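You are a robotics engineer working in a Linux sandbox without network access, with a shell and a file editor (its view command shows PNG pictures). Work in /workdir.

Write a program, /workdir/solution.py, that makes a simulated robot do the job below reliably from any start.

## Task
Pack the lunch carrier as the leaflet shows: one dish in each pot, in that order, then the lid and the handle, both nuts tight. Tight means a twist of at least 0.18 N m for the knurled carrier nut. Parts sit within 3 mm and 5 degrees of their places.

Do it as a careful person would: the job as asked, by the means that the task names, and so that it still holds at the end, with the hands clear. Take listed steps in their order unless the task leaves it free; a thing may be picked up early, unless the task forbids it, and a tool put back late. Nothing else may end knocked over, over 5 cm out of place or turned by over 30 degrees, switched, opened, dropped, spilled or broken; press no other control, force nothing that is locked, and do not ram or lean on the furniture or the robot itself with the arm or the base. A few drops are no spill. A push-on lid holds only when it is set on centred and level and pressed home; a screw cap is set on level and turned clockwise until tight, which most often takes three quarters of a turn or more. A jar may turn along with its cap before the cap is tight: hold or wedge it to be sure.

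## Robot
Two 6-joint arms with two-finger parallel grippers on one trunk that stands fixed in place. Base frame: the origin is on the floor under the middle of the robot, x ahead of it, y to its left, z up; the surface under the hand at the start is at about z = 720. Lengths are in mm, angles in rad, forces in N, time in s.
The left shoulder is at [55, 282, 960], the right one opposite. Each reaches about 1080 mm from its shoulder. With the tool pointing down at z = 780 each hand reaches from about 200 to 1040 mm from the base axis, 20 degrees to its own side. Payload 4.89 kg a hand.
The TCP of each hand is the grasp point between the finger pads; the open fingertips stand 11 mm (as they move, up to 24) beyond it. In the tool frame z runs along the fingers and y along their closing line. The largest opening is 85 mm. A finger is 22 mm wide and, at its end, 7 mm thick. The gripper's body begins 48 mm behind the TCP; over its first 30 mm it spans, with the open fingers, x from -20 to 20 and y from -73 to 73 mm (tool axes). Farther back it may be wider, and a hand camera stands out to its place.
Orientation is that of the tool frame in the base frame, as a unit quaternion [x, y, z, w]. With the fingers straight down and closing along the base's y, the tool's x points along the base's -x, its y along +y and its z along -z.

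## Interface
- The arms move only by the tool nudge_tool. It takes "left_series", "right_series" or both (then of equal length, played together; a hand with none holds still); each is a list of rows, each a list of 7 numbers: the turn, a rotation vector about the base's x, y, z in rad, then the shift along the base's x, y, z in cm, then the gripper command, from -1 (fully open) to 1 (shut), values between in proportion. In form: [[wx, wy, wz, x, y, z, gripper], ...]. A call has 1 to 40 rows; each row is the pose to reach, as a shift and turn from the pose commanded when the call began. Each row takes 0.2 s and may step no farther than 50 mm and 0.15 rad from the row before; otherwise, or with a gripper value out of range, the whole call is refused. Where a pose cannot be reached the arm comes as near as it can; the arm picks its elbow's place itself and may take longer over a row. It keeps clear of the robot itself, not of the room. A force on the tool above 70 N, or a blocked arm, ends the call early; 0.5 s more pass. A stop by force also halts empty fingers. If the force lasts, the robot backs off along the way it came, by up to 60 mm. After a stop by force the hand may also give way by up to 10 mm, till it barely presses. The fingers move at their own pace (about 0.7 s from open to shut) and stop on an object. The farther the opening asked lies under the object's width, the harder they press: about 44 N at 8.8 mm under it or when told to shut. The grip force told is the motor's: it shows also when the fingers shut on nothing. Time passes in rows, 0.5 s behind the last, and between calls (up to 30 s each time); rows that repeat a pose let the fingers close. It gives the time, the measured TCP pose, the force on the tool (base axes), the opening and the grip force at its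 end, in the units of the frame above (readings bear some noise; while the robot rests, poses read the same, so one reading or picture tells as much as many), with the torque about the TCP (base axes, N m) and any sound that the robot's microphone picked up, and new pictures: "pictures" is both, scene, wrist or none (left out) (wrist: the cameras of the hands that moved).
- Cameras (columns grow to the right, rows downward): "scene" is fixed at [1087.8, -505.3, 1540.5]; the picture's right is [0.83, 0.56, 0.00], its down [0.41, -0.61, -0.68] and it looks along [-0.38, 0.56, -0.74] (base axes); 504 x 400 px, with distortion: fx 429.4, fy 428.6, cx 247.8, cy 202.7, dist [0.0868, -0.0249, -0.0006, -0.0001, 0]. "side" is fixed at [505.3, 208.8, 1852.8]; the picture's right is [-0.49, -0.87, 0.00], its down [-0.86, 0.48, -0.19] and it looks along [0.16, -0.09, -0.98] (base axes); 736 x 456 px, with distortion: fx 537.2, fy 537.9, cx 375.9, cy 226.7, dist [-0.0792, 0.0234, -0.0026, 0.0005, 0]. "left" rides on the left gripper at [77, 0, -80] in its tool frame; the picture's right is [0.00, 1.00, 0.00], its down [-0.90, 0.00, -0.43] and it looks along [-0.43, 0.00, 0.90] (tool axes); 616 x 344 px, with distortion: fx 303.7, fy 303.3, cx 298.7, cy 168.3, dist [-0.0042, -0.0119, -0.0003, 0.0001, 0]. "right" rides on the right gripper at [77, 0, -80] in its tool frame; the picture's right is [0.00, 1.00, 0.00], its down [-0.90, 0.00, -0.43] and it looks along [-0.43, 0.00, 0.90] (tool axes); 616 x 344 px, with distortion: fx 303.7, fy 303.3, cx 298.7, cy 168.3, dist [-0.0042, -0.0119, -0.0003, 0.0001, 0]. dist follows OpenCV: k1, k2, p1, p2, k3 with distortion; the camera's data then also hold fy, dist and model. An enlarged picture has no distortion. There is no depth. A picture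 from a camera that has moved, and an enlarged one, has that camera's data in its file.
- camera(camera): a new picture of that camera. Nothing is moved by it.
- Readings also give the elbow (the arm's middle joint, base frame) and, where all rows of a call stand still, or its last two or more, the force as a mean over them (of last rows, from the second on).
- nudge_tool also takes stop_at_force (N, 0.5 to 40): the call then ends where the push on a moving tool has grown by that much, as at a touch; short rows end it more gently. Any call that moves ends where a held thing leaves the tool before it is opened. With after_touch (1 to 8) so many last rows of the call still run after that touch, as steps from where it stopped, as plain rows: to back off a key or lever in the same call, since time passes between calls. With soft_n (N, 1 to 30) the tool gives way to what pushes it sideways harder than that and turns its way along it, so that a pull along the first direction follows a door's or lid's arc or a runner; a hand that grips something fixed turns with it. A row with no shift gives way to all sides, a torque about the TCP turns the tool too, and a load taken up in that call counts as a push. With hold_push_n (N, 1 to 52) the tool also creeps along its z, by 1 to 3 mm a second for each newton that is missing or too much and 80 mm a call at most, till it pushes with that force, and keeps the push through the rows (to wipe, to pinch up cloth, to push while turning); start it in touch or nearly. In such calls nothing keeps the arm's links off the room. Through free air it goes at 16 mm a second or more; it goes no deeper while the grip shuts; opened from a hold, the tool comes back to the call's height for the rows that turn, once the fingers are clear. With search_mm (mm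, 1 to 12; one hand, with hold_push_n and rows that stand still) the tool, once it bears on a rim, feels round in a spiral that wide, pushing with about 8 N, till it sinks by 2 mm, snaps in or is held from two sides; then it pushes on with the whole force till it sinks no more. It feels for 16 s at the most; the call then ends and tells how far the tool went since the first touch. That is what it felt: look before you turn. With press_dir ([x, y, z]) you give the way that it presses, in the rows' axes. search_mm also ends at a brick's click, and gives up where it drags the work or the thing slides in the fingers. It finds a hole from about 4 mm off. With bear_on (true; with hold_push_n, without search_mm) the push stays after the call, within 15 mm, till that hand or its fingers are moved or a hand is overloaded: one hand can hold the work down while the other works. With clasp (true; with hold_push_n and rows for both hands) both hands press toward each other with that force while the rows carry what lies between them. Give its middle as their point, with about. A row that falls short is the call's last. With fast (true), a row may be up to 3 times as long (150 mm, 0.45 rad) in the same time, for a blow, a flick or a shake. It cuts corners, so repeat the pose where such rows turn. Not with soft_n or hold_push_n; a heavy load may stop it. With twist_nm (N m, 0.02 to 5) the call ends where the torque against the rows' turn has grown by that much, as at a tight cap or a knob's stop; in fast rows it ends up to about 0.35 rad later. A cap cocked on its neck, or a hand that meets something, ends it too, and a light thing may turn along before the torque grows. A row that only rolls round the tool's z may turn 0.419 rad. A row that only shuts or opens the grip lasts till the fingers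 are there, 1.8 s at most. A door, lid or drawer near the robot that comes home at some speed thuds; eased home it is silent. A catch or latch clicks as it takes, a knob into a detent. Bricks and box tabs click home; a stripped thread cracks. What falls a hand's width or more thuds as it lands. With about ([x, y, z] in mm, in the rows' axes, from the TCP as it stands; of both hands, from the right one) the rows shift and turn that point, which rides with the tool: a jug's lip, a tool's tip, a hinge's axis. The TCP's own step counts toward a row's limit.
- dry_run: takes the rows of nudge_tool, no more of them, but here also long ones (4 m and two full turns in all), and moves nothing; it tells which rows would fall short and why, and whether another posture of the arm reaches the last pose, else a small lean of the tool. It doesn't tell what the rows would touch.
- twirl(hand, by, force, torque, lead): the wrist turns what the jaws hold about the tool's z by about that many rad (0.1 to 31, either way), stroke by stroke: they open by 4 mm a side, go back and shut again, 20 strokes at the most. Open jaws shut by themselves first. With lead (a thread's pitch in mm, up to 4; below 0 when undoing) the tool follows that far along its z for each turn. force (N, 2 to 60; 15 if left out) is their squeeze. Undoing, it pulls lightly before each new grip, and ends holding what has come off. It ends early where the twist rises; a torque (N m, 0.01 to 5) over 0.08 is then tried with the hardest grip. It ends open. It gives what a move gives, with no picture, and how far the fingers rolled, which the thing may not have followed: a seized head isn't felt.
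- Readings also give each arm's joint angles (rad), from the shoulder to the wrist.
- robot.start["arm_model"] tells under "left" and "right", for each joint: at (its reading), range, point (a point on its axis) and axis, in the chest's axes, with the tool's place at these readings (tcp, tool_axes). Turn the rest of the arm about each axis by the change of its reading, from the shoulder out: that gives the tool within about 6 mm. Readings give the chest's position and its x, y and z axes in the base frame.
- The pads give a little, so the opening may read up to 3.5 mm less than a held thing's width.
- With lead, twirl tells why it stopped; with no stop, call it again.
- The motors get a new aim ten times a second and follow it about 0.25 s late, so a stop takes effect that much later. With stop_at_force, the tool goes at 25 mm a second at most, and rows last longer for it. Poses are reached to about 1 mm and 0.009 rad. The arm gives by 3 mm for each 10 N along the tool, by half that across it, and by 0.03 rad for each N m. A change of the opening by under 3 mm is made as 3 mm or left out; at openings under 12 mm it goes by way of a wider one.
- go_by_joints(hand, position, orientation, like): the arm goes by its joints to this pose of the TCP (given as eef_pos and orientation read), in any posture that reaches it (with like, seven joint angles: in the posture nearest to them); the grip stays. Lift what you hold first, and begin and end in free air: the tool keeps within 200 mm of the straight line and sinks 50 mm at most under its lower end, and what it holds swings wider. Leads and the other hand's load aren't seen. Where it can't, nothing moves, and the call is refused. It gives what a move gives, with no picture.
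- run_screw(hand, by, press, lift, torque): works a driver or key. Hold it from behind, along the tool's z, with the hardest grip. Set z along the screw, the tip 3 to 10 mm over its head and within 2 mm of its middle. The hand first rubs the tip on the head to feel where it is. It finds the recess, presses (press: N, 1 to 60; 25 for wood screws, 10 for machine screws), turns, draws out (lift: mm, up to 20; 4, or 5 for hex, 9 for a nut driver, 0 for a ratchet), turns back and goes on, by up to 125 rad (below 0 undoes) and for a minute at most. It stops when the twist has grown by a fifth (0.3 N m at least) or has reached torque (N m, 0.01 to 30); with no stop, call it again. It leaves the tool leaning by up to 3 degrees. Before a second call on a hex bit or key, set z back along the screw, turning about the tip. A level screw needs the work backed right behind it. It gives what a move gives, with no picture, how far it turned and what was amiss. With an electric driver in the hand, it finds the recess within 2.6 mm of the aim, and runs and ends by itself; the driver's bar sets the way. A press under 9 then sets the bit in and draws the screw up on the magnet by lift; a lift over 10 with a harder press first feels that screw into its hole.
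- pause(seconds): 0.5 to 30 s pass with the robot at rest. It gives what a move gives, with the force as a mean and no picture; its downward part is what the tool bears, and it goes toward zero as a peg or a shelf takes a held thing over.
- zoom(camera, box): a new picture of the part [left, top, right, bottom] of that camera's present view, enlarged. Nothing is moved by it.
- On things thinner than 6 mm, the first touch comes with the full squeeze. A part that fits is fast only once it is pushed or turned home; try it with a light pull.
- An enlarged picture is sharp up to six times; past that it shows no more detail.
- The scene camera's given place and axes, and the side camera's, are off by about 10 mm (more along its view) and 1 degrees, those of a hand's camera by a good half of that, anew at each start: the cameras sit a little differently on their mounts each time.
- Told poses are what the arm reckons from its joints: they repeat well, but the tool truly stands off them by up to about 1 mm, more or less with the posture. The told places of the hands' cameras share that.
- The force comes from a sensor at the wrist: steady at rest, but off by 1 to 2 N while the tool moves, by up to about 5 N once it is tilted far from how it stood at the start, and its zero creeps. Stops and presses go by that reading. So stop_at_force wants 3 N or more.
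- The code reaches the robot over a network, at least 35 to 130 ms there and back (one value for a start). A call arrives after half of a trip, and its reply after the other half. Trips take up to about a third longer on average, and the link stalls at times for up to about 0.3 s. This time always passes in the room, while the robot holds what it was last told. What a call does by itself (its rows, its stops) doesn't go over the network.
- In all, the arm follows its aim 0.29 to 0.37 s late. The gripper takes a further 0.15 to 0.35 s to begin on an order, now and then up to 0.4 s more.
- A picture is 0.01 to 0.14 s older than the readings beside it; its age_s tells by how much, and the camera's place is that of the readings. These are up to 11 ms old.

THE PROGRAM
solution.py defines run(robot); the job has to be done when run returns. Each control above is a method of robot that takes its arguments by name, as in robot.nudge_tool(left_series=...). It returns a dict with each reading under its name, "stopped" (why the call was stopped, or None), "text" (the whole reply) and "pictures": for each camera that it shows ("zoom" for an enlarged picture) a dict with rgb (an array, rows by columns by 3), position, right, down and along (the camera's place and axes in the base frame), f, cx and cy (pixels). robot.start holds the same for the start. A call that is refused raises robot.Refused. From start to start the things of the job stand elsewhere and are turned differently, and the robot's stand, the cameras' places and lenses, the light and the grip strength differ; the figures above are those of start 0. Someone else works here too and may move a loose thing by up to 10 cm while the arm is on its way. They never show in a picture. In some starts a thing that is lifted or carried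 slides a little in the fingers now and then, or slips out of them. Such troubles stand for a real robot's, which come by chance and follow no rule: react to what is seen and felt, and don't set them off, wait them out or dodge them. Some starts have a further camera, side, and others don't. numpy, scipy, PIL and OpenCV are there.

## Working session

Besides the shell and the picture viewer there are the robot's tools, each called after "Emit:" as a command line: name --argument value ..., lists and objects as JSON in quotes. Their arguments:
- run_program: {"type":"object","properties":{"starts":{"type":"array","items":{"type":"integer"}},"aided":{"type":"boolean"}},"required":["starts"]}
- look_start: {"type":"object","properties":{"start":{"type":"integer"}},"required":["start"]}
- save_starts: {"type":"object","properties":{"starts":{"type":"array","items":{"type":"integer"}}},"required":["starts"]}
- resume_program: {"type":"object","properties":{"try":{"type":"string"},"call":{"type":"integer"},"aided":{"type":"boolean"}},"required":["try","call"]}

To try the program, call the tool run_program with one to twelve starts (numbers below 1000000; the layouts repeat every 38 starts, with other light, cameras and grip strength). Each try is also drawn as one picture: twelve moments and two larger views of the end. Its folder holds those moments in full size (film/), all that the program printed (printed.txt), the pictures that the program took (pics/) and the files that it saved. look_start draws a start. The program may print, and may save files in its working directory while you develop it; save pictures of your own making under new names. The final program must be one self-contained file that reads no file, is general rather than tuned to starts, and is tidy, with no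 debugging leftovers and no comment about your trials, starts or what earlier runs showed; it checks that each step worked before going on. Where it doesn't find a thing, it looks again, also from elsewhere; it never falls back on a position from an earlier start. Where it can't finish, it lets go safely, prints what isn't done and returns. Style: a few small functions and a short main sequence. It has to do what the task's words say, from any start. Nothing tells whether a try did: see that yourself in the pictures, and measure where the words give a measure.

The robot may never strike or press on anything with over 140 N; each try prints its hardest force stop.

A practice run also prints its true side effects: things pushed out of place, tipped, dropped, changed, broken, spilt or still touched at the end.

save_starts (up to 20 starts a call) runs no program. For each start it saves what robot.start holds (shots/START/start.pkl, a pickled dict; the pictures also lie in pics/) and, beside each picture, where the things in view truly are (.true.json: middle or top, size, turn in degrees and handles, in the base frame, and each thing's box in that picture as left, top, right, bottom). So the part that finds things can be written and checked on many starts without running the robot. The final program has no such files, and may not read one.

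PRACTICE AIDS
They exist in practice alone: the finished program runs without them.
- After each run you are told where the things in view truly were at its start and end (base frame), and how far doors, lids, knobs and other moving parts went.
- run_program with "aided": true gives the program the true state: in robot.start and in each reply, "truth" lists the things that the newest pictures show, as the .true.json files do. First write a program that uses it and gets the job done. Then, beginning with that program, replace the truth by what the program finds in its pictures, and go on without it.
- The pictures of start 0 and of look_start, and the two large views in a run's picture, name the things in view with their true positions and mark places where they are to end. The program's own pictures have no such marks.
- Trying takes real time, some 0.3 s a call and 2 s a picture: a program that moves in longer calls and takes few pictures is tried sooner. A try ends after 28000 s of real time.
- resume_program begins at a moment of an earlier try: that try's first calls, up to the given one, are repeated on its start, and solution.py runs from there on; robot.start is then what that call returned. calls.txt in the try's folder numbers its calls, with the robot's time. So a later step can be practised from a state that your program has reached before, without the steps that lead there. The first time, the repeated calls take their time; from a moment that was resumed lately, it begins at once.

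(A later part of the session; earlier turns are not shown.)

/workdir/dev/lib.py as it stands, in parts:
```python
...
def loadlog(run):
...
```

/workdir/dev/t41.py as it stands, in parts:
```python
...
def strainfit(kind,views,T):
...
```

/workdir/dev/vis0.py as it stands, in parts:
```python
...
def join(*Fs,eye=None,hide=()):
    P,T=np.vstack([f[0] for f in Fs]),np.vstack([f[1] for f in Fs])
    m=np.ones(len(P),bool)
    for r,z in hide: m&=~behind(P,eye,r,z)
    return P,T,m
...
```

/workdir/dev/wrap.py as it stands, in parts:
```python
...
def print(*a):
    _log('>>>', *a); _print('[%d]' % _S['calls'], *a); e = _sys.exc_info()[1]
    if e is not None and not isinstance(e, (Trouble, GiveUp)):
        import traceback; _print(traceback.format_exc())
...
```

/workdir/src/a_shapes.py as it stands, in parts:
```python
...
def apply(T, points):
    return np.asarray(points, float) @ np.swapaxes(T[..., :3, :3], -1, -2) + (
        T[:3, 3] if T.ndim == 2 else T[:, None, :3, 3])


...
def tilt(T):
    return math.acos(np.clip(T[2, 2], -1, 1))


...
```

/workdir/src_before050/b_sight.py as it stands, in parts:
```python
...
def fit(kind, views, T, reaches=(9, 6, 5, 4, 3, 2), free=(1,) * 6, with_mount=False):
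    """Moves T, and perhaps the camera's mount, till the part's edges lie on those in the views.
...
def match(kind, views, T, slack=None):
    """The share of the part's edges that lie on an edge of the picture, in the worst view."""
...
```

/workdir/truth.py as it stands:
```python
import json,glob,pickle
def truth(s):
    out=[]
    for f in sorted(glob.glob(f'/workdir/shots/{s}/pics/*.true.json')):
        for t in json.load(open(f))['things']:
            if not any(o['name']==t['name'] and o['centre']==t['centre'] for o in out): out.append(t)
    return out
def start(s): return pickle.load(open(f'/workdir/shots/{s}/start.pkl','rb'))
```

Emit:
run_program --starts '[278,279,292,295,300,257]'

```text
start 278: the program ran to its end; ended at 492 s after 335 calls; force stops 0; side effects: none; picture: runs/050_start278/film.png
truly, at the start (base frame, mm): lunch carrier frame middle [794.0, -33.0, 816.0], turned -90.0 degrees; carrier pot middle [816.0, 143.0, 749.0], turned -90.0 degrees; thick corn cake middle [797.0, -367.0, 744.0], turned 3.0 degrees; carrier pot middle [672.0, 142.0, 749.0], turned -90.0 degrees; pork patty middle [715.0, -436.0, 745.0], turned 82.0 degrees; carrier pot middle [854.0, 386.0, 749.0], turned 47.0 degrees; green sauce tub middle [589.0, -38.0, 738.0], turned -98.0 degrees; carrier pot middle [662.0, 417.0, 747.0], turned 78.0 degrees; little caramel flan middle [615.0, -368.0, 740.0], turned -142.0 degrees; carrier lid middle [714.0, -236.0, 744.0], turned -164.0 degrees; carrier handle middle [659.0, -33.0, 760.0], turned -90.0 degrees; knurled carrier nut middle [927.0, -169.0, 728.0], turned 165.0 degrees; knurled carrier nut middle [883.0, -272.0, 738.0], turned -30.0 degrees; green serving mat middle [745.0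, -378.0, 732.0], turned -90.0 degrees; lunch board middle [744.0, -33.0, 725.0], turned -90.0 degrees
truly, at the end (base frame, mm): lunch carrier frame middle [794.0, -33.0, 816.0], turned -90.0 degrees; carrier pot middle [816.0, 143.0, 749.0], turned -90.0 degrees; thick corn cake middle [796.0, -363.0, 744.0], turned 4.0 degrees; carrier pot middle [672.0, 142.0, 749.0], turned -90.0 degrees; pork patty middle [713.0, -434.0, 745.0], turned 81.0 degrees; carrier pot middle [854.0, 386.0, 749.0], turned 47.0 degrees; green sauce tub middle [589.0, -38.0, 738.0], turned -98.0 degrees; carrier pot middle [662.0, 418.0, 747.0], turned 78.0 degrees; little caramel flan middle [615.0, -368.0, 740.0], turned -142.0 degrees; carrier lid middle [714.0, -236.0, 744.0], turned -164.0 degrees; carrier handle middle [659.0, -33.0, 760.0], turned -90.0 degrees; knurled carrier nut middle [927.0, -169.0, 728.0], turned 165.0 degrees; knurled carrier nut middle [883.0, -272.0, 738.0], turned -30.0 degrees
[107] corn 52.4 tilt 0 h -1.5 1.5/0.1 1.1/0.8 1.3/0.3 1.6/1.2 0.5/0.5 1.6/1.4 1.9/1.5 2.0/1.4 1.5/1.1 1.9/1.8 air 1.06  dent -0.8 -0.5
[140] corn 51.6 tilt 0 h 9.0 1.2/0.1 3.3/0.3 6.5/1.1 air 0.02 the fingers got no hold on the corn cake dent -0.4 -0.1
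[173] corn 50.8 tilt 0 h 9.0 0.7/0.3 3.3/0.6 5.6/1.9 air 0.08 the fingers got no hold on the corn cake dent 0.1 0.3
[225] pork 51.5 tilt 0 h -1.5 0.6/0.1 0.7/0.3 0.7/0.0 0.7/0.1 0.9/0.1 1.5/0.3 0.9/0.6 2.3/1.1 2.5/1.5 2.0/1.7 air 1.18 after 1.16 dent -0.1 -0.3
[277] pork 51.5 tilt 0 h -1.5 0.9/0.5 0.5/0.1 0.5/0.1 1.0/0.5 1.1/0.7 2.1/1.3 2.1/1.1 2.6/2.2 3.3/3.0 3.7/2.8 air 2.44 after 2.54 dent -0.1 0.4
[329] pork 51.5 tilt 0 h -1.5 0.7/0.0 0.9/0.1 0.2/0.0 0.4/0.1 0.7/0.2 0.8/1.1 1.3/1.1 0.8/1.6 0.4/1.9 3.0/2.4 air 2.30 after 1.86 dent 0.7 -0.0
[335] END 492 s

start 279: the program ran to its end; ended at 365 s after 257 calls; force stops 0; side effects: carrier patty broken; picture: runs/050_start279/film.png
truly, at the start (base frame, mm): lunch carrier frame middle [790.0, -76.0, 816.0], turned -90.0 degrees; carrier pot middle [870.0, 212.0, 749.0], turned 175.0 degrees; thick corn cake middle [782.0, -449.0, 744.0], turned -163.0 degrees; carrier pot middle [640.0, 152.0, 749.0], turned -124.0 degrees; pork patty middle [605.0, -382.0, 741.0], turned -175.0 degrees; carrier pot middle [838.0, 374.0, 747.0], turned 179.0 degrees; green sauce tub middle [796.0, -217.0, 741.0], turned 20.0 degrees; carrier pot middle [619.0, 354.0, 749.0], turned 44.0 degrees; little caramel flan middle [771.0, -340.0, 744.0], turned -77.0 degrees; carrier lid middle [669.0, -241.0, 744.0], turned -90.0 degrees; carrier handle middle [649.0, -41.0, 760.0], turned -77.0 degrees; knurled carrier nut middle [923.0, 10.0, 728.0], turned -36.0 degrees; knurled carrier nut middle [871.0, -301.0, 738.0], turned 142.0 degrees; green serving mat middle [741.0, -421.0, 732.0], turned -90.0 degrees; lunch board middle [740.0, -76.0, 725.0], turned -90.0 degrees
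truly, at the end (base frame, mm): lunch carrier frame middle [790.0, -76.0, 816.0], turned -90.0 degrees; carrier pot middle [870.0, 212.0, 749.0], turned 175.0 degrees; thick corn cake middle [783.0, -451.0, 744.0], turned -164.0 degrees; carrier pot middle [640.0, 152.0, 749.0], turned -124.0 degrees; pork patty middle [605.0, -387.0, 741.0], turned -173.0 degrees; carrier pot middle [838.0, 375.0, 747.0], turned 179.0 degrees; green sauce tub middle [796.0, -217.0, 741.0], turned 20.0 degrees; carrier pot middle [619.0, 354.0, 749.0], turned 44.0 degrees; little caramel flan middle [771.0, -340.0, 744.0], turned -77.0 degrees; carrier lid middle [669.0, -241.0, 744.0], turned -90.0 degrees; carrier handle middle [649.0, -41.0, 760.0], turned -77.0 degrees; knurled carrier nut middle [923.0, 10.0, 728.0], turned -36.0 degrees; knurled carrier nut middle [871.0, -301.0, 738.0], turned 142.0 degrees
[96] corn 52.4 tilt 0 h -1.5 0.8/0.2 1.3/0.8 1.4/0.4 1.7/0.8 1.8/0.5 1.7/0.5 2.2/0.7 2.0/0.6 2.2/0.8 1.8/1.3 air 0.68 the fingers got no hold on the corn cake dent -0.1 0.4
[137] corn 51.6 tilt 5 h -1.5 0.9/0.3 0.7/0.8 1.6/1.2 1.5/1.6 1.3/1.1 1.9/0.8 2.2/1.3 2.2/1.2 1.8/1.6 1.5/2.1 air 0.72 the fingers got no hold on the corn cake dent 0.3 0.8
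[170] corn 50.8 tilt 0 h 9.0 2.2/0.5 3.6/1.2 6.6/1.7 air 0.08 the fingers got no hold on the corn cake dent 0.0 0.2
[209] pork 51.5 tilt 0 h 0.0 0.4/0.0 0.4/0.1 0.8/0.6 0.2/0.1 0.2/0.1 0.7/0.2 1.3/0.6 1.6/0.8 0.8/10.6 air 0.08 he fingers got no hold on the pork patty dent 5.4 0.1
[220] pork 51.5 tilt 31  air 0.00 the pork patty has shifted dent 0.9 0.4
[251] pork 51.5 tilt 0  air 0.00 the pork patty was not where it had been dent 5.2 1.4
[257] END 365 s

start 292: the program ran to its end; ended at 526 s after 371 calls; force stops 0; side effects: none; picture: runs/050_start292/film.png
truly, at the start (base frame, mm): lunch carrier frame middle [762.0, 26.0, 816.0], turned -89.0 degrees; carrier pot middle [828.0, 220.0, 749.0], turned -117.0 degrees; thick corn cake middle [589.0, -338.0, 740.0], turned -68.0 degrees; carrier pot middle [623.0, 218.0, 749.0], turned 79.0 degrees; pork patty middle [758.0, -385.0, 745.0], turned -41.0 degrees; carrier pot middle [859.0, 434.0, 748.0], turned -108.0 degrees; green sauce tub middle [678.0, -284.0, 745.0], turned 122.0 degrees; carrier pot middle [621.0, 413.0, 749.0], turned -53.0 degrees; little caramel flan middle [669.0, -366.0, 744.0], turned -89.0 degrees; carrier lid middle [643.0, -142.0, 744.0], turned -89.0 degrees; carrier handle middle [627.0, 23.0, 760.0], turned -89.0 degrees; knurled carrier nut middle [782.0, -168.0, 738.0], turned -57.0 degrees; knurled carrier nut middle [825.0, -237.0, 738.0], turned 36.0 degrees; green serving mat middle [718.0, -320.0, 732.0], turned -89.0 degrees; lunch board middle [712.0, 25.0, 725.0], turned -89.0 degrees
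truly, at the end (base frame, mm): lunch carrier frame middle [762.0, 26.0, 816.0], turned -89.0 degrees; carrier pot middle [828.0, 220.0, 749.0], turned -117.0 degrees; thick corn cake middle [590.0, -336.0, 740.0], turned -69.0 degrees; carrier pot middle [623.0, 218.0, 749.0], turned 79.0 degrees; pork patty middle [759.0, -384.0, 745.0], turned -42.0 degrees; carrier pot middle [859.0, 434.0, 748.0], turned -108.0 degrees; green sauce tub middle [678.0, -285.0, 745.0], turned 122.0 degrees; carrier pot middle [621.0, 413.0, 749.0], turned -53.0 degrees; little caramel flan middle [669.0, -367.0, 744.0], turned -89.0 degrees; carrier lid middle [643.0, -142.0, 744.0], turned -89.0 degrees; carrier handle middle [627.0, 23.0, 760.0], turned -89.0 degrees; knurled carrier nut middle [782.0, -168.0, 738.0], turned -57.0 degrees; knurled carrier nut middle [825.0, -237.0, 738.0], turned 36.0 degrees; green serving mat middle [719.0, -321.0, 732.0], turned -89.0 degrees
[105] corn 52.4 tilt 0 h -1.5 0.5/0.1 1.0/0.1 1.0/0.8 1.2/0.9 1.2/1.1 1.5/1.0 1.4/1.2 1.9/1.5 1.7/1.3 0.6/1.4 air 1.04  dent -0.7 -0.6
[157] corn 51.6 tilt 0 h -1.5 0.3/0.1 1.7/0.9 1.2/0.6 1.1/0.8 0.6/0.6 0.5/1.7 0.3/0.3 1.6/1.8 2.8/2.3 5.2/1.5 air 1.18 after 1.26 dent 0.1 0.7
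[209] corn 50.8 tilt 0 h -1.5 2.0/0.9 2.9/1.4 1.2/1.3 1.7/1.5 2.1/1.1 2.0/0.9 2.5/1.6 2.4/1.5 2.6/1.5 6.3/2.2 air 1.34 after 1.42 dent 0.0 0.5
[261] pork 51.5 tilt 0 h -1.5 0.2/0.1 0.4/0.0 0.8/0.1 0.4/0.1 0.8/0.8 0.9/0.7 1.6/1.0 1.6/1.4 2.2/2.1 2.5/2.7 air 1.54 after 1.90 dent -0.6 -0.8
[313] pork 51.5 tilt 0 h -1.5 0.4/0.1 0.3/0.0 0.8/0.1 0.7/0.3 0.7/0.3 1.2/0.9 2.4/1.8 1.9/1.5 2.5/3.0 2.7/2.9 air 2.30 after 2.24 dent -0.2 0.2
[365] pork 51.5 tilt 0 h -1.5 0.5/0.1 0.5/0.1 0.4/0.1 0.4/0.1 0.6/0.1 1.6/0.5 1.3/0.7 1.7/1.6 2.3/1.8 1.9/1.8 air 1.94 after 1.98 dent 0.3 -0.0
[371] END 526 s

start 295: the program ran to its end; ended at 462 s after 325 calls; force stops 0; side effects: none; picture: runs/050_start295/film.png
truly, at the start (base frame, mm): lunch carrier frame middle [755.0, -7.0, 816.0], turned -90.0 degrees; carrier pot middle [777.0, 168.0, 749.0], turned -90.0 degrees; thick corn cake middle [820.0, -280.0, 742.0], turned 122.0 degrees; carrier pot middle [633.0, 168.0, 749.0], turned -90.0 degrees; pork patty middle [551.0, -375.0, 738.0], turned -92.0 degrees; carrier pot middle [811.0, 392.0, 749.0], turned -80.0 degrees; green sauce tub middle [671.0, -319.0, 745.0], turned 139.0 degrees; carrier pot middle [570.0, 377.0, 749.0], turned -104.0 degrees; little caramel flan middle [759.0, -431.0, 744.0], turned -15.0 degrees; carrier lid middle [633.0, -172.0, 744.0], turned -90.0 degrees; carrier handle middle [620.0, -7.0, 760.0], turned -90.0 degrees; knurled carrier nut middle [830.0, -191.0, 738.0], turned 78.0 degrees; knurled carrier nut middle [869.0, 43.0, 728.0], turned -118.0 degrees; green serving mat middle [705.0, -352.0, 732.0], turned -90.0 degrees; lunch board middle [705.0, -7.0, 725.0], turned -90.0 degrees
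truly, at the end (base frame, mm): lunch carrier frame middle [755.0, -7.0, 816.0], turned -90.0 degrees; carrier pot middle [777.0, 168.0, 749.0], turned -90.0 degrees; thick corn cake middle [820.0, -279.0, 742.0], turned 117.0 degrees; carrier pot middle [633.0, 168.0, 749.0], turned -90.0 degrees; pork patty middle [550.0, -373.0, 738.0], turned -90.0 degrees; carrier pot middle [811.0, 392.0, 749.0], turned -80.0 degrees; green sauce tub middle [670.0, -319.0, 745.0], turned 140.0 degrees; carrier pot middle [570.0, 377.0, 749.0], turned -104.0 degrees; little caramel flan middle [759.0, -431.0, 744.0], turned -15.0 degrees; carrier lid middle [633.0, -172.0, 744.0], turned -90.0 degrees; carrier handle middle [620.0, -7.0, 760.0], turned -90.0 degrees; knurled carrier nut middle [830.0, -191.0, 738.0], turned 78.0 degrees; knurled carrier nut middle [869.0, 43.0, 728.0], turned -118.0 degrees; green serving mat middle [704.0, -352.0, 732.0], turned -90.0 degrees
[95] corn 52.4 tilt 6 h -1.5 0.6/0.0 1.1/0.1 0.5/0.3 1.3/0.9 1.6/0.8 2.0/1.5 1.7/1.0 2.2/1.0 1.7/1.8 2.6/1.5 air 0.18 the fingers got no hold on the corn cake dent 0.0 0.5
[129] corn 51.6 tilt 5 h 7.5 1.4/0.1 2.2/1.1 3.4/1.7 6.5/1.6 air 0.04 the fingers got no hold on the corn cake dent -0.2 0.0
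[163] corn 50.8 tilt 6 h 7.5 0.3/0.0 2.4/0.6 4.4/1.4 7.3/1.9 air 0.04 the fingers got no hold on the corn cake dent 0.1 0.3
[215] pork 51.5 tilt 8 h -1.5 0.2/0.0 0.5/0.4 0.4/0.0 0.8/0.0 1.3/0.1 1.2/0.3 2.2/0.6 2.0/0.8 2.7/1.9 3.0/2.2 air 2.16 after 2.08 dent -0.2 -0.1
[267] pork 51.5 tilt 19 h -1.5 0.5/0.1 0.5/0.1 0.8/0.0 1.0/0.4 1.4/0.4 1.9/0.6 1.9/1.1 2.4/1.6 2.5/1.8 3.8/2.4 air 2.16 after 2.24 dent 0.2 -0.1
[319] pork 51.5 tilt 19 h -1.5 0.7/0.1 0.5/0.1 0.8/0.1 1.0/0.0 0.9/0.0 1.3/0.3 1.9/0.8 1.9/1.5 2.2/1.3 3.3/1.9 air 1.72 after 1.80 dent -0.3 -1.3
[325] END 462 s

start 300: the program ran to its end; ended at 460 s after 322 calls; force stops 0; side effects: none; picture: runs/050_start300/film.png
truly, at the start (base frame, mm): lunch carrier frame middle [813.0, 102.0, 816.0], turned -88.0 degrees; carrier pot middle [829.0, 278.0, 749.0], turned -88.0 degrees; thick corn cake middle [823.0, -198.0, 744.0], turned -88.0 degrees; carrier pot middle [654.0, 294.0, 749.0], turned -140.0 degrees; pork patty middle [647.0, -354.0, 738.0], turned 169.0 degrees; carrier pot middle [880.0, 511.0, 749.0], turned -14.0 degrees; green sauce tub middle [616.0, -207.0, 737.0], turned 96.0 degrees; carrier pot middle [670.0, 505.0, 749.0], turned -94.0 degrees; little caramel flan middle [718.0, -210.0, 744.0], turned 67.0 degrees; carrier lid middle [697.0, -67.0, 744.0], turned -88.0 degrees; carrier handle middle [678.0, 98.0, 760.0], turned -88.0 degrees; knurled carrier nut middle [882.0, -93.0, 738.0], turned 22.0 degrees; knurled carrier nut middle [841.0, -10.0, 738.0], turned 103.0 degrees; green serving mat middle [774.0, -244.0, 732.0], turned -88.0 degrees; lunch board middle [763.0, 101.0, 725.0], turned -88.0 degrees
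truly, at the end (base frame, mm): lunch carrier frame middle [813.0, 102.0, 816.0], turned -88.0 degrees; carrier pot middle [829.0, 278.0, 749.0], turned -88.0 degrees; thick corn cake middle [822.0, -196.0, 744.0], turned -87.0 degrees; carrier pot middle [654.0, 294.0, 749.0], turned -140.0 degrees; pork patty middle [645.0, -353.0, 738.0], turned 174.0 degrees; carrier pot middle [880.0, 511.0, 749.0], turned -14.0 degrees; green sauce tub middle [615.0, -207.0, 737.0], turned 96.0 degrees; carrier pot middle [670.0, 505.0, 749.0], turned -94.0 degrees; little caramel flan middle [718.0, -211.0, 744.0], turned 67.0 degrees; carrier lid middle [697.0, -67.0, 744.0], turned -88.0 degrees; carrier handle middle [678.0, 98.0, 760.0], turned -88.0 degrees; knurled carrier nut middle [882.0, -93.0, 738.0], turned 22.0 degrees; knurled carrier nut middle [841.0, -10.0, 738.0], turned 103.0 degrees
[104] corn 52.4 tilt 0 h -1.5 0.3/0.0 0.5/0.1 1.2/0.7 1.1/1.0 1.5/0.8 1.7/1.1 1.7/0.8 2.0/1.3 2.0/1.8 1.3/1.4 air 1.10  dent -0.6 -0.5
[138] corn 51.6 tilt 0 h 7.5 1.3/0.1 2.9/0.1 4.0/1.1 6.1/1.5 air 0.08 the fingers got no hold on the corn cake dent -0.1 0.2
[172] corn 50.8 tilt 0 h 7.5 1.4/0.4 2.6/1.7 4.2/1.6 6.5/1.7 air 0.06 the fingers got no hold on the corn cake dent 0.1 0.3
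[212] pork 51.5 tilt 23 h -1.5 0.7/0.0 0.9/0.1 1.0/0.1 0.9/0.1 0.8/0.0 1.0/0.1 1.7/0.9 0.8/0.9 2.6/1.1 5.6/0.9 air 0.22 he fingers got no hold on the pork patty dent 0.1 -0.3
[264] pork 51.5 tilt 25 h -1.5 0.8/0.2 0.6/0.1 0.8/0.4 1.2/0.3 1.7/0.6 2.3/0.8 2.7/1.1 3.2/2.6 3.7/2.6 3.7/2.9 air 2.20 after 2.48 dent 0.4 0.7
[316] pork 51.5 tilt 26 h -1.5 0.5/0.0 0.2/0.1 0.7/0.2 0.7/0.1 0.5/0.1 0.8/0.6 2.3/1.8 2.3/1.8 2.5/1.7 1.0/4.4 air 3.20 after 2.66 dent 0.2 -1.1
[322] END 460 s

start 257: the program ran to its end; ended at 441 s after 314 calls; force stops 0; side effects: none; picture: runs/050_start257/film.png
truly, at the start (base frame, mm): lunch carrier frame middle [755.0, -7.0, 816.0], turned -90.0 degrees; carrier pot middle [777.0, 168.0, 749.0], turned -90.0 degrees; thick corn cake middle [820.0, -280.0, 742.0], turned 122.0 degrees; carrier pot middle [633.0, 168.0, 749.0], turned -90.0 degrees; pork patty middle [551.0, -375.0, 738.0], turned -92.0 degrees; carrier pot middle [811.0, 392.0, 749.0], turned -80.0 degrees; green sauce tub middle [671.0, -319.0, 745.0], turned 139.0 degrees; carrier pot middle [570.0, 377.0, 749.0], turned -104.0 degrees; little caramel flan middle [759.0, -431.0, 744.0], turned -15.0 degrees; carrier lid middle [633.0, -172.0, 744.0], turned -90.0 degrees; carrier handle middle [620.0, -7.0, 760.0], turned -90.0 degrees; knurled carrier nut middle [830.0, -191.0, 738.0], turned 78.0 degrees; knurled carrier nut middle [869.0, 43.0, 728.0], turned -118.0 degrees; green serving mat middle [705.0, -352.0, 732.0], turned -90.0 degrees; lunch board middle [705.0, -7.0, 725.0], turned -90.0 degrees
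truly, at the end (base frame, mm): lunch carrier frame middle [755.0, -7.0, 816.0], turned -90.0 degrees; carrier pot middle [777.0, 168.0, 749.0], turned -90.0 degrees; thick corn cake middle [819.0, -277.0, 742.0], turned 118.0 degrees; carrier pot middle [633.0, 168.0, 749.0], turned -90.0 degrees; pork patty middle [549.0, -375.0, 738.0], turned -90.0 degrees; carrier pot middle [811.0, 392.0, 749.0], turned -80.0 degrees; green sauce tub middle [670.0, -319.0, 745.0], turned 140.0 degrees; carrier pot middle [570.0, 377.0, 749.0], turned -104.0 degrees; little caramel flan middle [759.0, -431.0, 744.0], turned -15.0 degrees; carrier lid middle [633.0, -172.0, 744.0], turned -90.0 degrees; carrier handle middle [620.0, -7.0, 760.0], turned -90.0 degrees; knurled carrier nut middle [830.0, -191.0, 738.0], turned 78.0 degrees; knurled carrier nut middle [869.0, 43.0, 728.0], turned -118.0 degrees; green serving mat middle [704.0, -352.0, 732.0], turned -90.0 degrees
[97] corn 52.4 tilt 8 h -1.5 0.7/0.0 0.8/0.6 0.8/0.4 0.8/1.2 1.4/1.7 1.4/1.8 1.4/1.0 1.8/1.3 2.2/2.0 1.0/1.1 air 0.86 the fingers got no hold on the corn cake dent 0.2 0.3
[131] corn 51.6 tilt 8 h 7.5 0.7/0.3 1.4/0.1 2.4/1.1 5.5/2.1 air 0.02 the fingers got no hold on the corn cake dent 0.4 0.3
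[164] corn 50.8 tilt 8 h 9.0 2.1/0.5 3.9/1.1 7.0/1.5 air 0.04 the fingers got no hold on the corn cake dent -0.0 0.0
[204] pork 51.5 tilt 17 h -1.5 0.6/0.2 0.2/0.0 1.0/0.3 1.1/0.1 1.0/0.1 1.1/0.5 1.5/1.0 2.1/1.2 2.1/1.1 2.0/2.0 air 0.08 he fingers got no hold on the pork patty dent 0.5 0.2
[256] pork 51.5 tilt 21 h -1.5 0.4/0.0 0.6/0.0 0.8/0.1 0.9/0.1 0.7/0.1 0.8/0.7 1.2/0.9 1.6/0.6 2.4/1.3 1.5/1.9 air 1.48 after 1.50 dent -0.0 -0.0
[308] pork 51.5 tilt 20 h -1.5 0.6/0.0 1.0/0.1 0.5/0.1 1.1/0.6 0.9/0.7 1.8/1.1 1.9/1.4 2.0/1.9 3.1/2.2 3.3/2.1 air 2.42 after 2.48 dent 0.1 0.0
[314] END 441 s
```

```bash
cd /workdir; ls runs/050_start279; sed -n 178,206p runs/050_start279/calls.txt | cut -c1-260; grep -n "pork\|stop" runs/050_start279/log.txt | cut -c1-200
```

```text
calls.txt
film
film.png
log.pkl
log.txt
pics
pix0.pkl
printed.txt
solution.py
178 259.7 s nudge_tool
179 259.8 s zoom
180 261.3 s nudge_tool
181 262.8 s nudge_tool
182 264.6 s nudge_tool
183 264.7 s zoom
184 265.8 s nudge_tool
185 268.9 s nudge_tool
186 270.5 s nudge_tool
187 272.2 s nudge_tool
188 274.3 s nudge_tool
189 276.0 s nudge_tool
190 277.3 s nudge_tool
191 278.6 s nudge_tool
192 279.9 s nudge_tool
193 281.3 s nudge_tool
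194 282.6 s nudge_tool
195 283.9 s nudge_tool
196 285.3 s nudge_tool
197 286.8 s nudge_tool
198 289.0 s nudge_tool
199 290.5 s nudge_tool
200 291.6 s pause
201 292.7 s pause
202 293.8 s pause
203 294.9 s pause
204 296.4 s nudge_tool
205 297.9 s nudge_tool
206 299.8 s nudge_tool
5:[  56    93 p23]  see pork patty right match 0.96 [ 604.2 -384.1  730.4] yaw -5.3 tilt 0.0 0.0s
25:[ 175   255 p43] PLAN pork patty 1 ('right', array([ 0., -0.,  0.]), array([ 0., -0.,  0.])) 0.4s
26:[ 179   260 p45]  see pork patty right match 0.90 [ 603.8 -383.9  730.4] yaw -11.7 tilt 0.0 0.0s
27:[ 183   265 p46]  see pork patty right match 0.74 [ 604.6 -383.8  729.9] yaw -8.8 tilt 0.0 0.0s
28:[ 204   296 p46]    pinch pork patty opening 60.0 width 59.3 forces [0.08] short -1.1 calls 19
29:[ 209   304 p47] >>> pork 51.5 tilt 0 h 0.0 0.4/0.0 0.4/0.1 0.8/0.6 0.2/0.1 0.2/0.1 0.7/0.2 1.3/0.6 1.6/0.8 0.8/10.6 air 0.08 he fingers got no hold on the pork patty dent 5.4 0.1
30:[ 214   309 p49]  see pork patty right match 0.72 [ 607.7 -384.1  728. ] yaw -16.0 tilt 30.7 0.5s
31:[ 214   309 p49] PLAN pork patty 1 ('right', array([ 0.09, -0.02,  1.05]), array([ 0.09, -0.02,  1.05])) 0.4s
32:[ 218   313 p51]  see pork patty right match 0.77 [ 607.5 -388.7  727.5] yaw 150.4 tilt 26.9 0.5s
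33:[ 220   317 p52] >>> pork 51.5 tilt 31  air 0.00 the pork patty has shifted dent 0.9 0.4
34:[ 225   325 p54]  see pork patty right match 0.69 [ 604.9 -384.5  729.7] yaw 172.6 tilt 0.0 0.5s
35:[ 225   325 p54] PLAN pork patty 1 ('right', array([-0.  ,  0.  , -1.15]), array([-0. ,  0. , -0.1])) 0.4s
36:[ 229   329 p56]  see pork patty right match 0.70 [ 607.6 -383.9  727.6] yaw 37.2 tilt 30.3 0.5s
37:[ 229   329 p56]    implausible pork patty
38:[ 233   334 p58]  see pork patty right match 0.79 [ 606.5 -389.4  727.4] yaw -5.6 tilt 30.4 0.5s
39:[ 233   334 p58]    implausible pork patty
40:[ 249   354 p65]  see pork patty right match 0.76 [ 606.9 -388.7  727.9] yaw -179.9 tilt 26.3 0.5s
41:[ 251   357 p66] >>> pork 51.5 tilt 0  air 0.00 the pork patty was not where it had been dent 5.2 1.4
42:[ 256   362 p68]  see pork patty right match 0.72 [ 605.1 -384.4  729.4] yaw 174.0 tilt 0.0 0.5s
```

```bash
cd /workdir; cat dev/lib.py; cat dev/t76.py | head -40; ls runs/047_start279
```

```text
import sys,glob,pickle,time,os
os.environ.setdefault('OMP_NUM_THREADS','1'); os.environ.setdefault('OPENBLAS_NUM_THREADS','1')
sys.path.insert(0,'/workdir')
for f in sorted(glob.glob('/workdir/src/*.py')): exec(compile(open(f).read(),f,'exec'))
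from truth import truth
np.set_printoptions(precision=2,suppress=True,linewidth=200)
class FakeHand:
    def __init__(s): s.mount=np.eye(4); s.wood=np.zeros(3)
def kind_of(name):
    for k in [FRAME,POT,LID,HANDLE,NUT]+DISHES:
        if name.endswith(k.name): return k
def tpose(t): return pose([*t['centre'][:2],t['centre'][2]-t['size'][2]/2],Z*math.radians(t['yaw']))
def load6(run):
    hands={'left':FakeHand(),'right':FakeHand()}; out=[]
    for e in pickle.load(open(run+'/log.pkl','rb')):
        pic=dict(e['pic']); pic['rgb']=cv2.imdecode(pic['rgb'],1)
        if e['tag']=='pair':
            k=norm(np.array(e['t']['centre'])-pic['position'])/pic['f']/float(os.environ.get('MMPX',0.42))
            if k<1:
                pic['rgb']=cv2.resize(pic['rgb'],None,fx=k,fy=k,interpolation=cv2.INTER_AREA); pic['f']*=k; pic['cx']=(pic['cx']+.5)*k-.5; pic['cy']=(pic['cy']+.5)*k-.5
        h=hands[e['side']]; h.T=np.eye(4); h.T[:3,:3]=e['R']; h.T[:3,3]=e['p']; h.width=e['w']
        v=View(pic,h); v.rgb=pic['rgb']; v.tag,v.t,v.side=e['tag'],e['t'],e['side']; out.append(v)
    return out
def draw(kind,T,v,scale=1,im=None):
    if im is None: im=cv2.resize(v.rgb,None,fx=scale,fy=scale,interpolation=cv2.INTER_CUBIC)
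    for p in trace(kind,T,v)[1]: cv2.circle(im,tuple(np.round(((p+.5)*scale-.5)*16).astype(int)),12,(255,0,255),-1,cv2.LINE_AA,4)
    return im
def tile(ims,out,cols=3):
    h=max(i.shape[0] for i in ims); w=max(i.shape[1] for i in ims)
    W=np.zeros((h*((len(ims)+cols-1)//cols),w*cols,3),np.uint8)
    for k,i in enumerate(ims): W[h*(k//cols):h*(k//cols)+i.shape[0],w*(k%cols):w*(k%cols)+i.shape[1]]=i
    if os.path.exists(out): os.remove(out)
    cv2.imwrite(out,W[...,::-1])
def loadlog(run):
    L=pickle.load(open('/workdir/runs/'+run+'/log.pkl','rb')); L.setdefault('pix',{})
    for f in glob.glob('/workdir/runs/'+run+'/pix*.pkl'): L['pix'].update(pickle.load(open(f,'rb')))
    def view(n,mount,hidden):
        pic=dict(L['pix'][n]); pic['rgb']=cv2.imdecode(pic['rgb'],1)
        h=FakeHand(); h.T,h.width,h.mount,h.side=pic['T'],pic['width'],mount,pic['side']
        v=View(pic,h); v.rgb=pic['rgb']; v.hidden_by=hidden; v.n=n; return v
    for e in L['log']:
        e['get']=lambda e=e:[view(*x) for x in e['views']]; e['run']=run; e['K']=kind_of(e['kind']); e['n']=e['views'][-1][0]
        ts=[t for t in e['truth'] if t['name'].endswith(e['kind'])]
        e['t']=min(ts,key=lambda t:norm(apply(e['T'],e['K'].middle)-t['centre'])) if ts else None
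    return L['log']
def crop(kind,T,v,size=400,marks=True,pad=1.35):
    p=v.project(apply(T,kind.points)); c=(p.max(0)+p.min(0))/2; r=(p.max(0)-p.min(0)).max()/2*pad; k=size/2/r
    im=cv2.warpAffine(v.rgb,np.array([[k,0,size/2-k*c[0]],[0,k,size/2-k*c[1]]]),(size,size),flags=cv2.INTER_CUBIC)
    if marks:
        for q in trace(kind,T,v)[1]: cv2.circle(im,tuple(np.round(((q-c)*k+size/2)*16).astype(int)),20,(255,0,255),-1,cv2.LINE_AA,4)
    return im
from lib import *
from t41 import strainfit
for run,kind in (('047_start279','corn cake'),('047_start292','pork patty'),('047_start278','pork patty'),('047_start300','pork patty'),('047_start289','flan'),('047_start292','flan')):
    es=[e for e in loadlog(run) if e['kind']==kind and e['tag']=='rec' and len(e['views'])==2 and e['T'][2,3]<745]
    T0=es[1]['T']; out=[]
    for e in es[1::2]+es[2:3]:
        T=pose((*(apply(e['T'],e['K'].middle)-apply(T0,e['K'].middle))[:2],0))@T0@turned(-heading(T0))
        p,ev,a,q=strainfit(e['K'],e['get'](),T); out.append('%d[%.1f %.1f @%.0f q%.2f]'%(e['n'],*ev,a,q))
    print(run,kind,' '.join(out))
calls.txt
film
film.png
log.pkl
log.txt
pics
pix0.pkl
pix80.pkl
printed.txt
solution.py
```

```bash
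cd /workdir; cat > dev/t77.py <<'EOF'
from lib import *
for run,kind in (('047_start279','corn cake'),('050_start279','pork patty'),('047_start278','pork patty'),('047_start295','pork patty'),('050_start300','pork patty'),('050_start257','corn cake'),('047_start289','flan'),('047_start292','flan')):
    es=[e for e in loadlog(run) if e['kind']==kind and e['tag']=='rec']
    T0=es[1]['T']; print(run,kind,'tilt0 %.0f'%math.degrees(tilt(T0))); K=es[0]['K']; out=[]
    for e in es[1:]:
        if norm(e['T'][:2,3]-T0[:2,3])>30: continue
        vs=e['get'](); S=fit(K,vs,T0,free=(0,0,0,1,1,0)); d=apply(e['T'],K.middle)-apply(S,K.middle)
        out.append('%d(%d): %.2f/%.2f t%.0f d%.1f'%(e['n'],len(vs),e['score'],match(K,vs,S),math.degrees(math.acos(min(1,e['T'][:3,2]@T0[:3,2]))),norm(d)))
    print('   '+' | '.join(out))
EOF
PYTHONPATH=dev:$PYTHONPATH python dev/t77.py
```

```text
047_start279 corn cake tilt0 0
   154(2): 0.98/0.99 t0 d0.0 | 158(3): 0.94/0.94 t0 d0.2 | 182(2): 0.75/0.70 t0 d3.6 | 190(2): 0.77/0.75 t0 d4.1 | 194(3): 0.77/0.69 t12 d0.5 | 218(2): 0.78/0.62 t16 d1.6 | 226(2): 0.75/0.62 t16 d6.3 | 230(3): 0.76/0.63 t18 d6.8 | 254(2): 0.72/0.56 t17 d5.6 | 262(2): 0.73/0.56 t17 d5.3 | 266(3): 0.69/0.49 t18 d4.2 | 279(2): 0.75/0.55 t17 d1.2 | 287(2): 0.74/0.59 t16 d0.7 | 291(3): 0.73/0.60 t19 d4.8 | 304(2): 0.77/0.53 t14 d1.1 | 312(2): 0.73/0.57 t16 d0.6 | 316(3): 0.71/0.56 t34 d6.4 | 327(2): 0.78/0.55 t13 d1.6 | 335(2): 0.77/0.53 t16 d1.3 | 339(3): 0.73/0.50 t13 d2.1 | 364(2): 0.76/0.59 t14 d0.6 | 372(2): 0.78/0.60 t14 d1.1 | 376(3): 0.71/0.58 t28 d4.3 | 387(2): 0.76/0.60 t14 d0.9 | 395(2): 0.75/0.57 t15 d6.2 | 399(3): 0.66/0.56 t11 d3.1 | 410(2): 0.73/0.57 t16 d6.0 | 418(2): 0.76/0.59 t14 d0.7 | 422(3): 0.74/0.58 t14 d2.0 | 447(2): 0.77/0.52 t14 d2.3 | 455(2): 0.77/0.53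 t15 d2.3 | 459(3): 0.69/0.51 t13 d3.2 | 484(2): 0.76/0.54 t15 d3.0 | 492(2): 0.77/0.51 t16 d3.4 | 496(3): 0.71/0.51 t19 d3.5
050_start279 pork patty tilt0 0
   179(2): 0.90/0.92 t0 d0.1 | 183(3): 0.74/0.83 t0 d0.6 | 214(2): 0.72/0.65 t31 d5.8 | 218(2): 0.77/0.64 t27 d4.1 | 225(2): 0.69/0.68 t0 d0.7 | 229(2): 0.70/0.60 t30 d6.2 | 233(2): 0.79/0.69 t30 d4.5 | 249(2): 0.76/0.63 t26 d3.7 | 256(2): 0.72/0.71 t0 d1.0
047_start278 pork patty tilt0 0
   247(2): 0.98/0.98 t0 d0.0 | 251(3): 0.99/0.98 t0 d0.1 | 276(2): 0.99/0.99 t0 d0.8 | 284(2): 1.00/1.00 t0 d0.2 | 288(3): 0.99/0.99 t0 d0.2 | 312(2): 0.81/0.70 t14 d0.4 | 320(2): 0.81/0.71 t14 d0.8 | 324(3): 0.71/0.71 t0 d0.7 | 348(2): 0.80/0.71 t14 d0.9 | 356(2): 0.82/0.72 t14 d0.5 | 360(3): 0.83/0.71 t15 d0.5
047_start295 pork patty tilt0 19
   244(2): 0.98/0.98 t0 d0.0 | 248(3): 0.97/0.97 t1 d0.7 | 272(2): 0.98/0.98 t1 d0.4 | 280(2): 0.97/0.97 t1 d0.4 | 284(3): 0.96/0.94 t1 d0.3 | 308(2): 0.98/0.98 t1 d0.1 | 325(2): 0.92/0.89 t4 d0.8 | 333(2): 0.99/0.86 t4 d2.6 | 337(3): 0.96/0.90 t9 d1.9 | 361(2): 0.98/0.98 t8 d0.7 | 369(2): 0.97/0.97 t7 d0.6 | 373(3): 0.97/0.94 t3 d1.0 | 397(2): 0.97/0.97 t1 d0.2 | 405(2): 0.99/0.98 t2 d0.7 | 409(3): 0.96/0.93 t4 d1.1 | 433(2): 0.98/0.98 t1 d0.4 | 450(2): 0.99/0.99 t5 d0.4 | 458(2): 0.98/0.98 t1 d0.3 | 462(3): 0.97/0.86 t4 d1.2 | 486(2): 0.98/0.98 t10 d0.4 | 494(2): 0.98/0.98 t7 d0.5 | 498(3): 0.96/0.93 t5 d0.9
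050_start300 pork patty tilt0 23
   181(2): 0.99/0.99 t0 d0.0 | 185(3): 0.99/0.99 t0 d0.2 | 217(2): 0.98/0.98 t2 d0.4 | 221(2): 0.98/0.98 t3 d0.1 | 225(3): 0.98/0.98 t1 d0.1 | 269(2): 0.99/0.97 t2 d0.5 | 273(2): 0.99/0.96 t2 d0.7 | 277(3): 0.99/0.96 t1 d0.6 | 321(2): 1.00/0.99 t2 d0.1
050_start257 corn cake tilt0 7
   65(2): 0.99/0.99 t0 d0.0 | 69(3): 0.98/0.98 t0 d0.2 | 102(2): 0.99/0.98 t0 d0.1 | 106(2): 0.99/0.98 t0 d0.2 | 110(3): 0.98/0.98 t1 d0.3 | 136(2): 0.99/0.99 t1 d0.1 | 140(2): 0.97/0.98 t0 d0.5 | 144(3): 0.98/0.97 t1 d0.8 | 169(2): 0.99/0.98 t1 d0.9
047_start289 flan tilt0 0
   460(2): 0.95/0.95 t0 d0.0 | 464(3): 0.96/0.96 t0 d0.1 | 489(2): 0.75/0.67 t0 d2.1 | 497(2): 0.73/0.66 t0 d1.9 | 501(3): 0.64/0.60 t0 d1.5
047_start292 flan tilt0 0
   525(2): 0.97/0.97 t0 d0.0 | 529(3): 0.94/0.94 t0 d0.0 | 556(2): 0.81/0.78 t0 d1.3 | 564(2): 0.82/0.77 t0 d1.5 | 568(3): 0.78/0.70 t0 d1.2
```

```bash
cd /workdir; cat > dev/t78.py <<'EOF'
from lib import *
from t41 import strainfit
def shrunk(K,s): return replace(K,pieces=[replace(p,T=np.diag([s,s,1,1])) for p in K.pieces])
for run,kind in (('047_start279','corn cake'),('050_start279','pork patty'),('047_start278','pork patty'),('047_start289','flan'),('047_start292','flan')):
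    es=[e for e in loadlog(run) if e['kind']==kind and e['tag']=='rec']
    T0=es[1]['T']; print(run,kind,'tilt0 %.0f'%math.degrees(tilt(T0))); K=es[0]['K']; out=[]; S=T0
    for e in es[1:20]:
        if norm(e['T'][:2,3]-T0[:2,3])>30: continue
        vs=e['get'](); A=fit(K,vs,S,(12,10,8,8),free=(0,0,0,1,1,0))
        r=[]
        for s in (1,.97,.94,.91):
            k=shrunk(K,s); T=fit(k,vs,S,free=(0,0,0,1,1,0)); r.append((match(k,vs,T),s,T))
        q,s,S=max(r,key=lambda x:x[0])
        p,ev,a,qq=strainfit(K,vs,S)
        out.append('%d(%d): gen %.2f | wide %.2f d%.1f | s%.2f %.2f d%.1f (ref %.1f %.1f q%.2f)'%(e['n'],len(vs),e['score'],match(K,vs,A,4),norm(A[:2,3]-S[:2,3]-p[:2]),s,q,norm(p[:2]),*ev,qq))
    print('   '+'\n   '.join(out))
EOF
cat dev/t41.py | head -20; PYTHONPATH=dev:$PYTHONPATH python dev/t78.py
```

```text
from lib import *
import sys,re
def strainfit(kind,views,T):
    p=np.zeros(6)
    def M(p):
        S=np.eye(4); S[0,0]+=p[2]/54; S[1,1]+=p[3]/54; S[0,1]=S[1,0]=p[4]/54
        return pose((p[0],p[1],p[5]))@T@S
    for reach in (12,9,6,4,3,2):
        data=[]
        for v in views:
            pts,px,nn,w=trace(kind,M(p),v)
            off,st=nearest_edges(kind,v,px,nn,reach)
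            data.append((v,pts,px+off[:,None]*nn,nn,np.sqrt(w*np.minimum(st/.08,1))))
        f=lambda q:np.concatenate([w*np.sum((v.project(apply(M(q),pts))-tg)*nn,1) for v,pts,tg,nn,w in data]+[q[5:]*3])
        p=least_squares(f,p,loss='soft_l1').x
    ev,V=np.linalg.eigh([[p[2],p[4]],[p[4],p[3]]])
    return p,ev,math.degrees(math.atan2(V[1,0],V[0,0]))%180,match(kind,views,M(p),1.5)
if __name__=='__main__':
  for run in sorted(os.listdir('runs')):
    if not re.match(sys.argv[1],run) or not os.path.exists(f'runs/{run}/log.pkl'): continue
047_start279 corn cake tilt0 0
   154(2): gen 0.98 | wide 1.00 d0.0 | s1.00 0.99 d0.0 (ref -0.3 -0.1 q0.93)
   158(3): gen 0.94 | wide 0.99 d0.0 | s1.00 0.95 d0.1 (ref -0.5 -0.1 q0.77)
   182(2): gen 0.75 | wide 0.81 d0.3 | s0.97 0.85 d0.2 (ref -3.4 -0.3 q0.88)
   190(2): gen 0.77 | wide 0.79 d0.0 | s0.97 0.85 d0.1 (ref -3.3 -0.2 q0.90)
   194(3): gen 0.77 | wide 0.80 d0.2 | s0.97 0.81 d0.2 (ref -3.5 -0.3 q0.82)
   218(2): gen 0.78 | wide 0.67 d1.3 | s0.94 0.91 d0.1 (ref -4.5 -3.0 q0.89)
   226(2): gen 0.75 | wide 0.56 d1.1 | s0.94 0.93 d0.0 (ref -4.5 -3.0 q0.93)
   230(3): gen 0.76 | wide 0.56 d1.0 | s0.94 0.91 d0.0 (ref -4.3 -2.9 q0.87)
   254(2): gen 0.72 | wide 0.59 d1.8 | s0.94 0.86 d0.1 (ref -4.5 -3.1 q0.76)
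   262(2): gen 0.73 | wide 0.58 d1.2 | s0.94 0.89 d0.1 (ref -4.5 -3.1 q0.80)
   266(3): gen 0.69 | wide 0.54 d0.7 | s0.91 0.82 d0.0 (ref -4.4 -3.4 q0.69)
   279(2): gen 0.75 | wide 0.58 d0.9 | s0.94 0.93 d0.2 (ref -4.6 -3.1 q0.93)
   287(2): gen 0.74 | wide 0.56 d1.0 | s0.94 0.94 d0.1 (ref -4.4 -3.0 q0.96)
   291(3): gen 0.73 | wide 0.52 d0.7 | s0.94 0.94 d0.0 (ref -4.3 -3.0 q0.93)
   304(2): gen 0.77 | wide 0.61 d1.8 | s0.94 0.95 d0.1 (ref -4.5 -3.1 q0.97)
   312(2): gen 0.73 | wide 0.52 d1.1 | s0.94 0.93 d0.1 (ref -4.5 -3.1 q0.92)
   316(3): gen 0.71 | wide 0.54 d1.0 | s0.94 0.90 d0.0 (ref -4.4 -2.8 q0.83)
   327(2): gen 0.78 | wide 0.55 d1.2 | s0.94 0.93 d0.1 (ref -4.4 -3.0 q0.98)
   335(2): gen 0.77 | wide 0.59 d1.4 | s0.94 0.93 d0.1 (ref -4.5 -3.1 q0.93)
050_start279 pork patty tilt0 0
   179(2): gen 0.90 | wide 0.99 d0.3 | s1.00 0.92 d0.1 (ref -0.5 0.0 q0.74)
   183(3): gen 0.74 | wide 0.96 d0.1 | s1.00 0.83 d0.2 (ref -0.5 -0.5 q0.58)
   214(2): gen 0.72 | wide 0.77 d2.1 | s0.91 0.75 d0.4 (ref -5.3 -0.3 q0.85)
   218(2): gen 0.77 | wide 0.63 d0.4 | s0.91 0.74 d0.5 (ref -5.3 -0.2 q0.85)
   225(2): gen 0.69 | wide 0.66 d0.7 | s0.94 0.75 d0.2 (ref -5.5 -0.1 q0.87)
   229(2): gen 0.70 | wide 0.61 d0.7 | s0.94 0.77 d0.2 (ref -5.4 -0.2 q0.75)
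   233(2): gen 0.79 | wide 0.66 d0.1 | s0.91 0.72 d0.2 (ref -5.4 -0.4 q0.66)
   249(2): gen 0.76 | wide 0.63 d0.7 | s0.94 0.77 d0.1 (ref -5.3 -0.2 q0.89)
   256(2): gen 0.72 | wide 0.65 d0.3 | s0.94 0.74 d0.1 (ref -5.3 -0.2 q0.92)
047_start278 pork patty tilt0 0
   247(2): gen 0.98 | wide 1.00 d0.0 | s1.00 0.98 d0.1 (ref -0.4 0.2 q0.96)
   251(3): gen 0.99 | wide 1.00 d0.0 | s1.00 0.98 d0.0 (ref -0.4 0.2 q0.96)
   276(2): gen 0.99 | wide 1.00 d0.3 | s1.00 0.99 d0.3 (ref -0.5 0.1 q0.99)
   284(2): gen 1.00 | wide 1.00 d0.1 | s1.00 1.00 d0.1 (ref -0.4 0.2 q0.99)
   288(3): gen 0.99 | wide 1.00 d0.0 | s1.00 0.99 d0.0 (ref -0.3 0.2 q0.95)
   312(2): gen 0.81 | wide 0.79 d0.7 | s0.97 0.90 d0.3 (ref -3.5 -0.4 q0.99)
   320(2): gen 0.81 | wide 0.79 d0.3 | s0.97 0.89 d0.1 (ref -3.5 -0.3 q0.98)
   324(3): gen 0.71 | wide 0.79 d0.3 | s0.97 0.88 d0.1 (ref -3.5 -0.3 q0.98)
   348(2): gen 0.80 | wide 0.79 d0.4 | s0.97 0.87 d0.2 (ref -3.4 -0.4 q0.96)
   356(2): gen 0.82 | wide 0.81 d0.6 | s0.97 0.90 d0.3 (ref -3.5 -0.5 q0.99)
   360(3): gen 0.83 | wide 0.81 d0.6 | s0.97 0.90 d0.3 (ref -3.5 -0.5 q0.99)
047_start289 flan tilt0 0
   460(2): gen 0.95 | wide 1.00 d0.1 | s1.00 0.95 d0.1 (ref -0.1 0.3 q0.95)
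   464(3): gen 0.96 | wide 1.00 d0.1 | s1.00 0.96 d0.1 (ref -0.2 0.3 q0.95)
   489(2): gen 0.75 | wide 0.97 d0.1 | s0.97 0.78 d0.3 (ref -1.8 0.0 q0.96)
   497(2): gen 0.73 | wide 0.97 d0.0 | s0.97 0.77 d0.2 (ref -1.9 -0.0 q0.94)
   501(3): gen 0.64 | wide 0.96 d0.1 | s0.97 0.77 d0.2 (ref -1.9 -0.0 q0.89)
047_start292 flan tilt0 0
   525(2): gen 0.97 | wide 1.00 d0.1 | s1.00 0.97 d0.1 (ref 0.1 0.3 q0.97)
   529(3): gen 0.94 | wide 1.00 d0.1 | s1.00 0.94 d0.1 (ref 0.0 0.3 q0.94)
   556(2): gen 0.81 | wide 0.98 d0.0 | s1.00 0.78 d0.1 (ref -1.6 0.1 q0.98)
   564(2): gen 0.82 | wide 0.98 d0.1 | s1.00 0.77 d0.1 (ref -1.6 0.1 q0.97)
   568(3): gen 0.78 | wide 0.97 d0.1 | s0.97 0.76 d0.2 (ref -1.7 0.1 q0.95)
```

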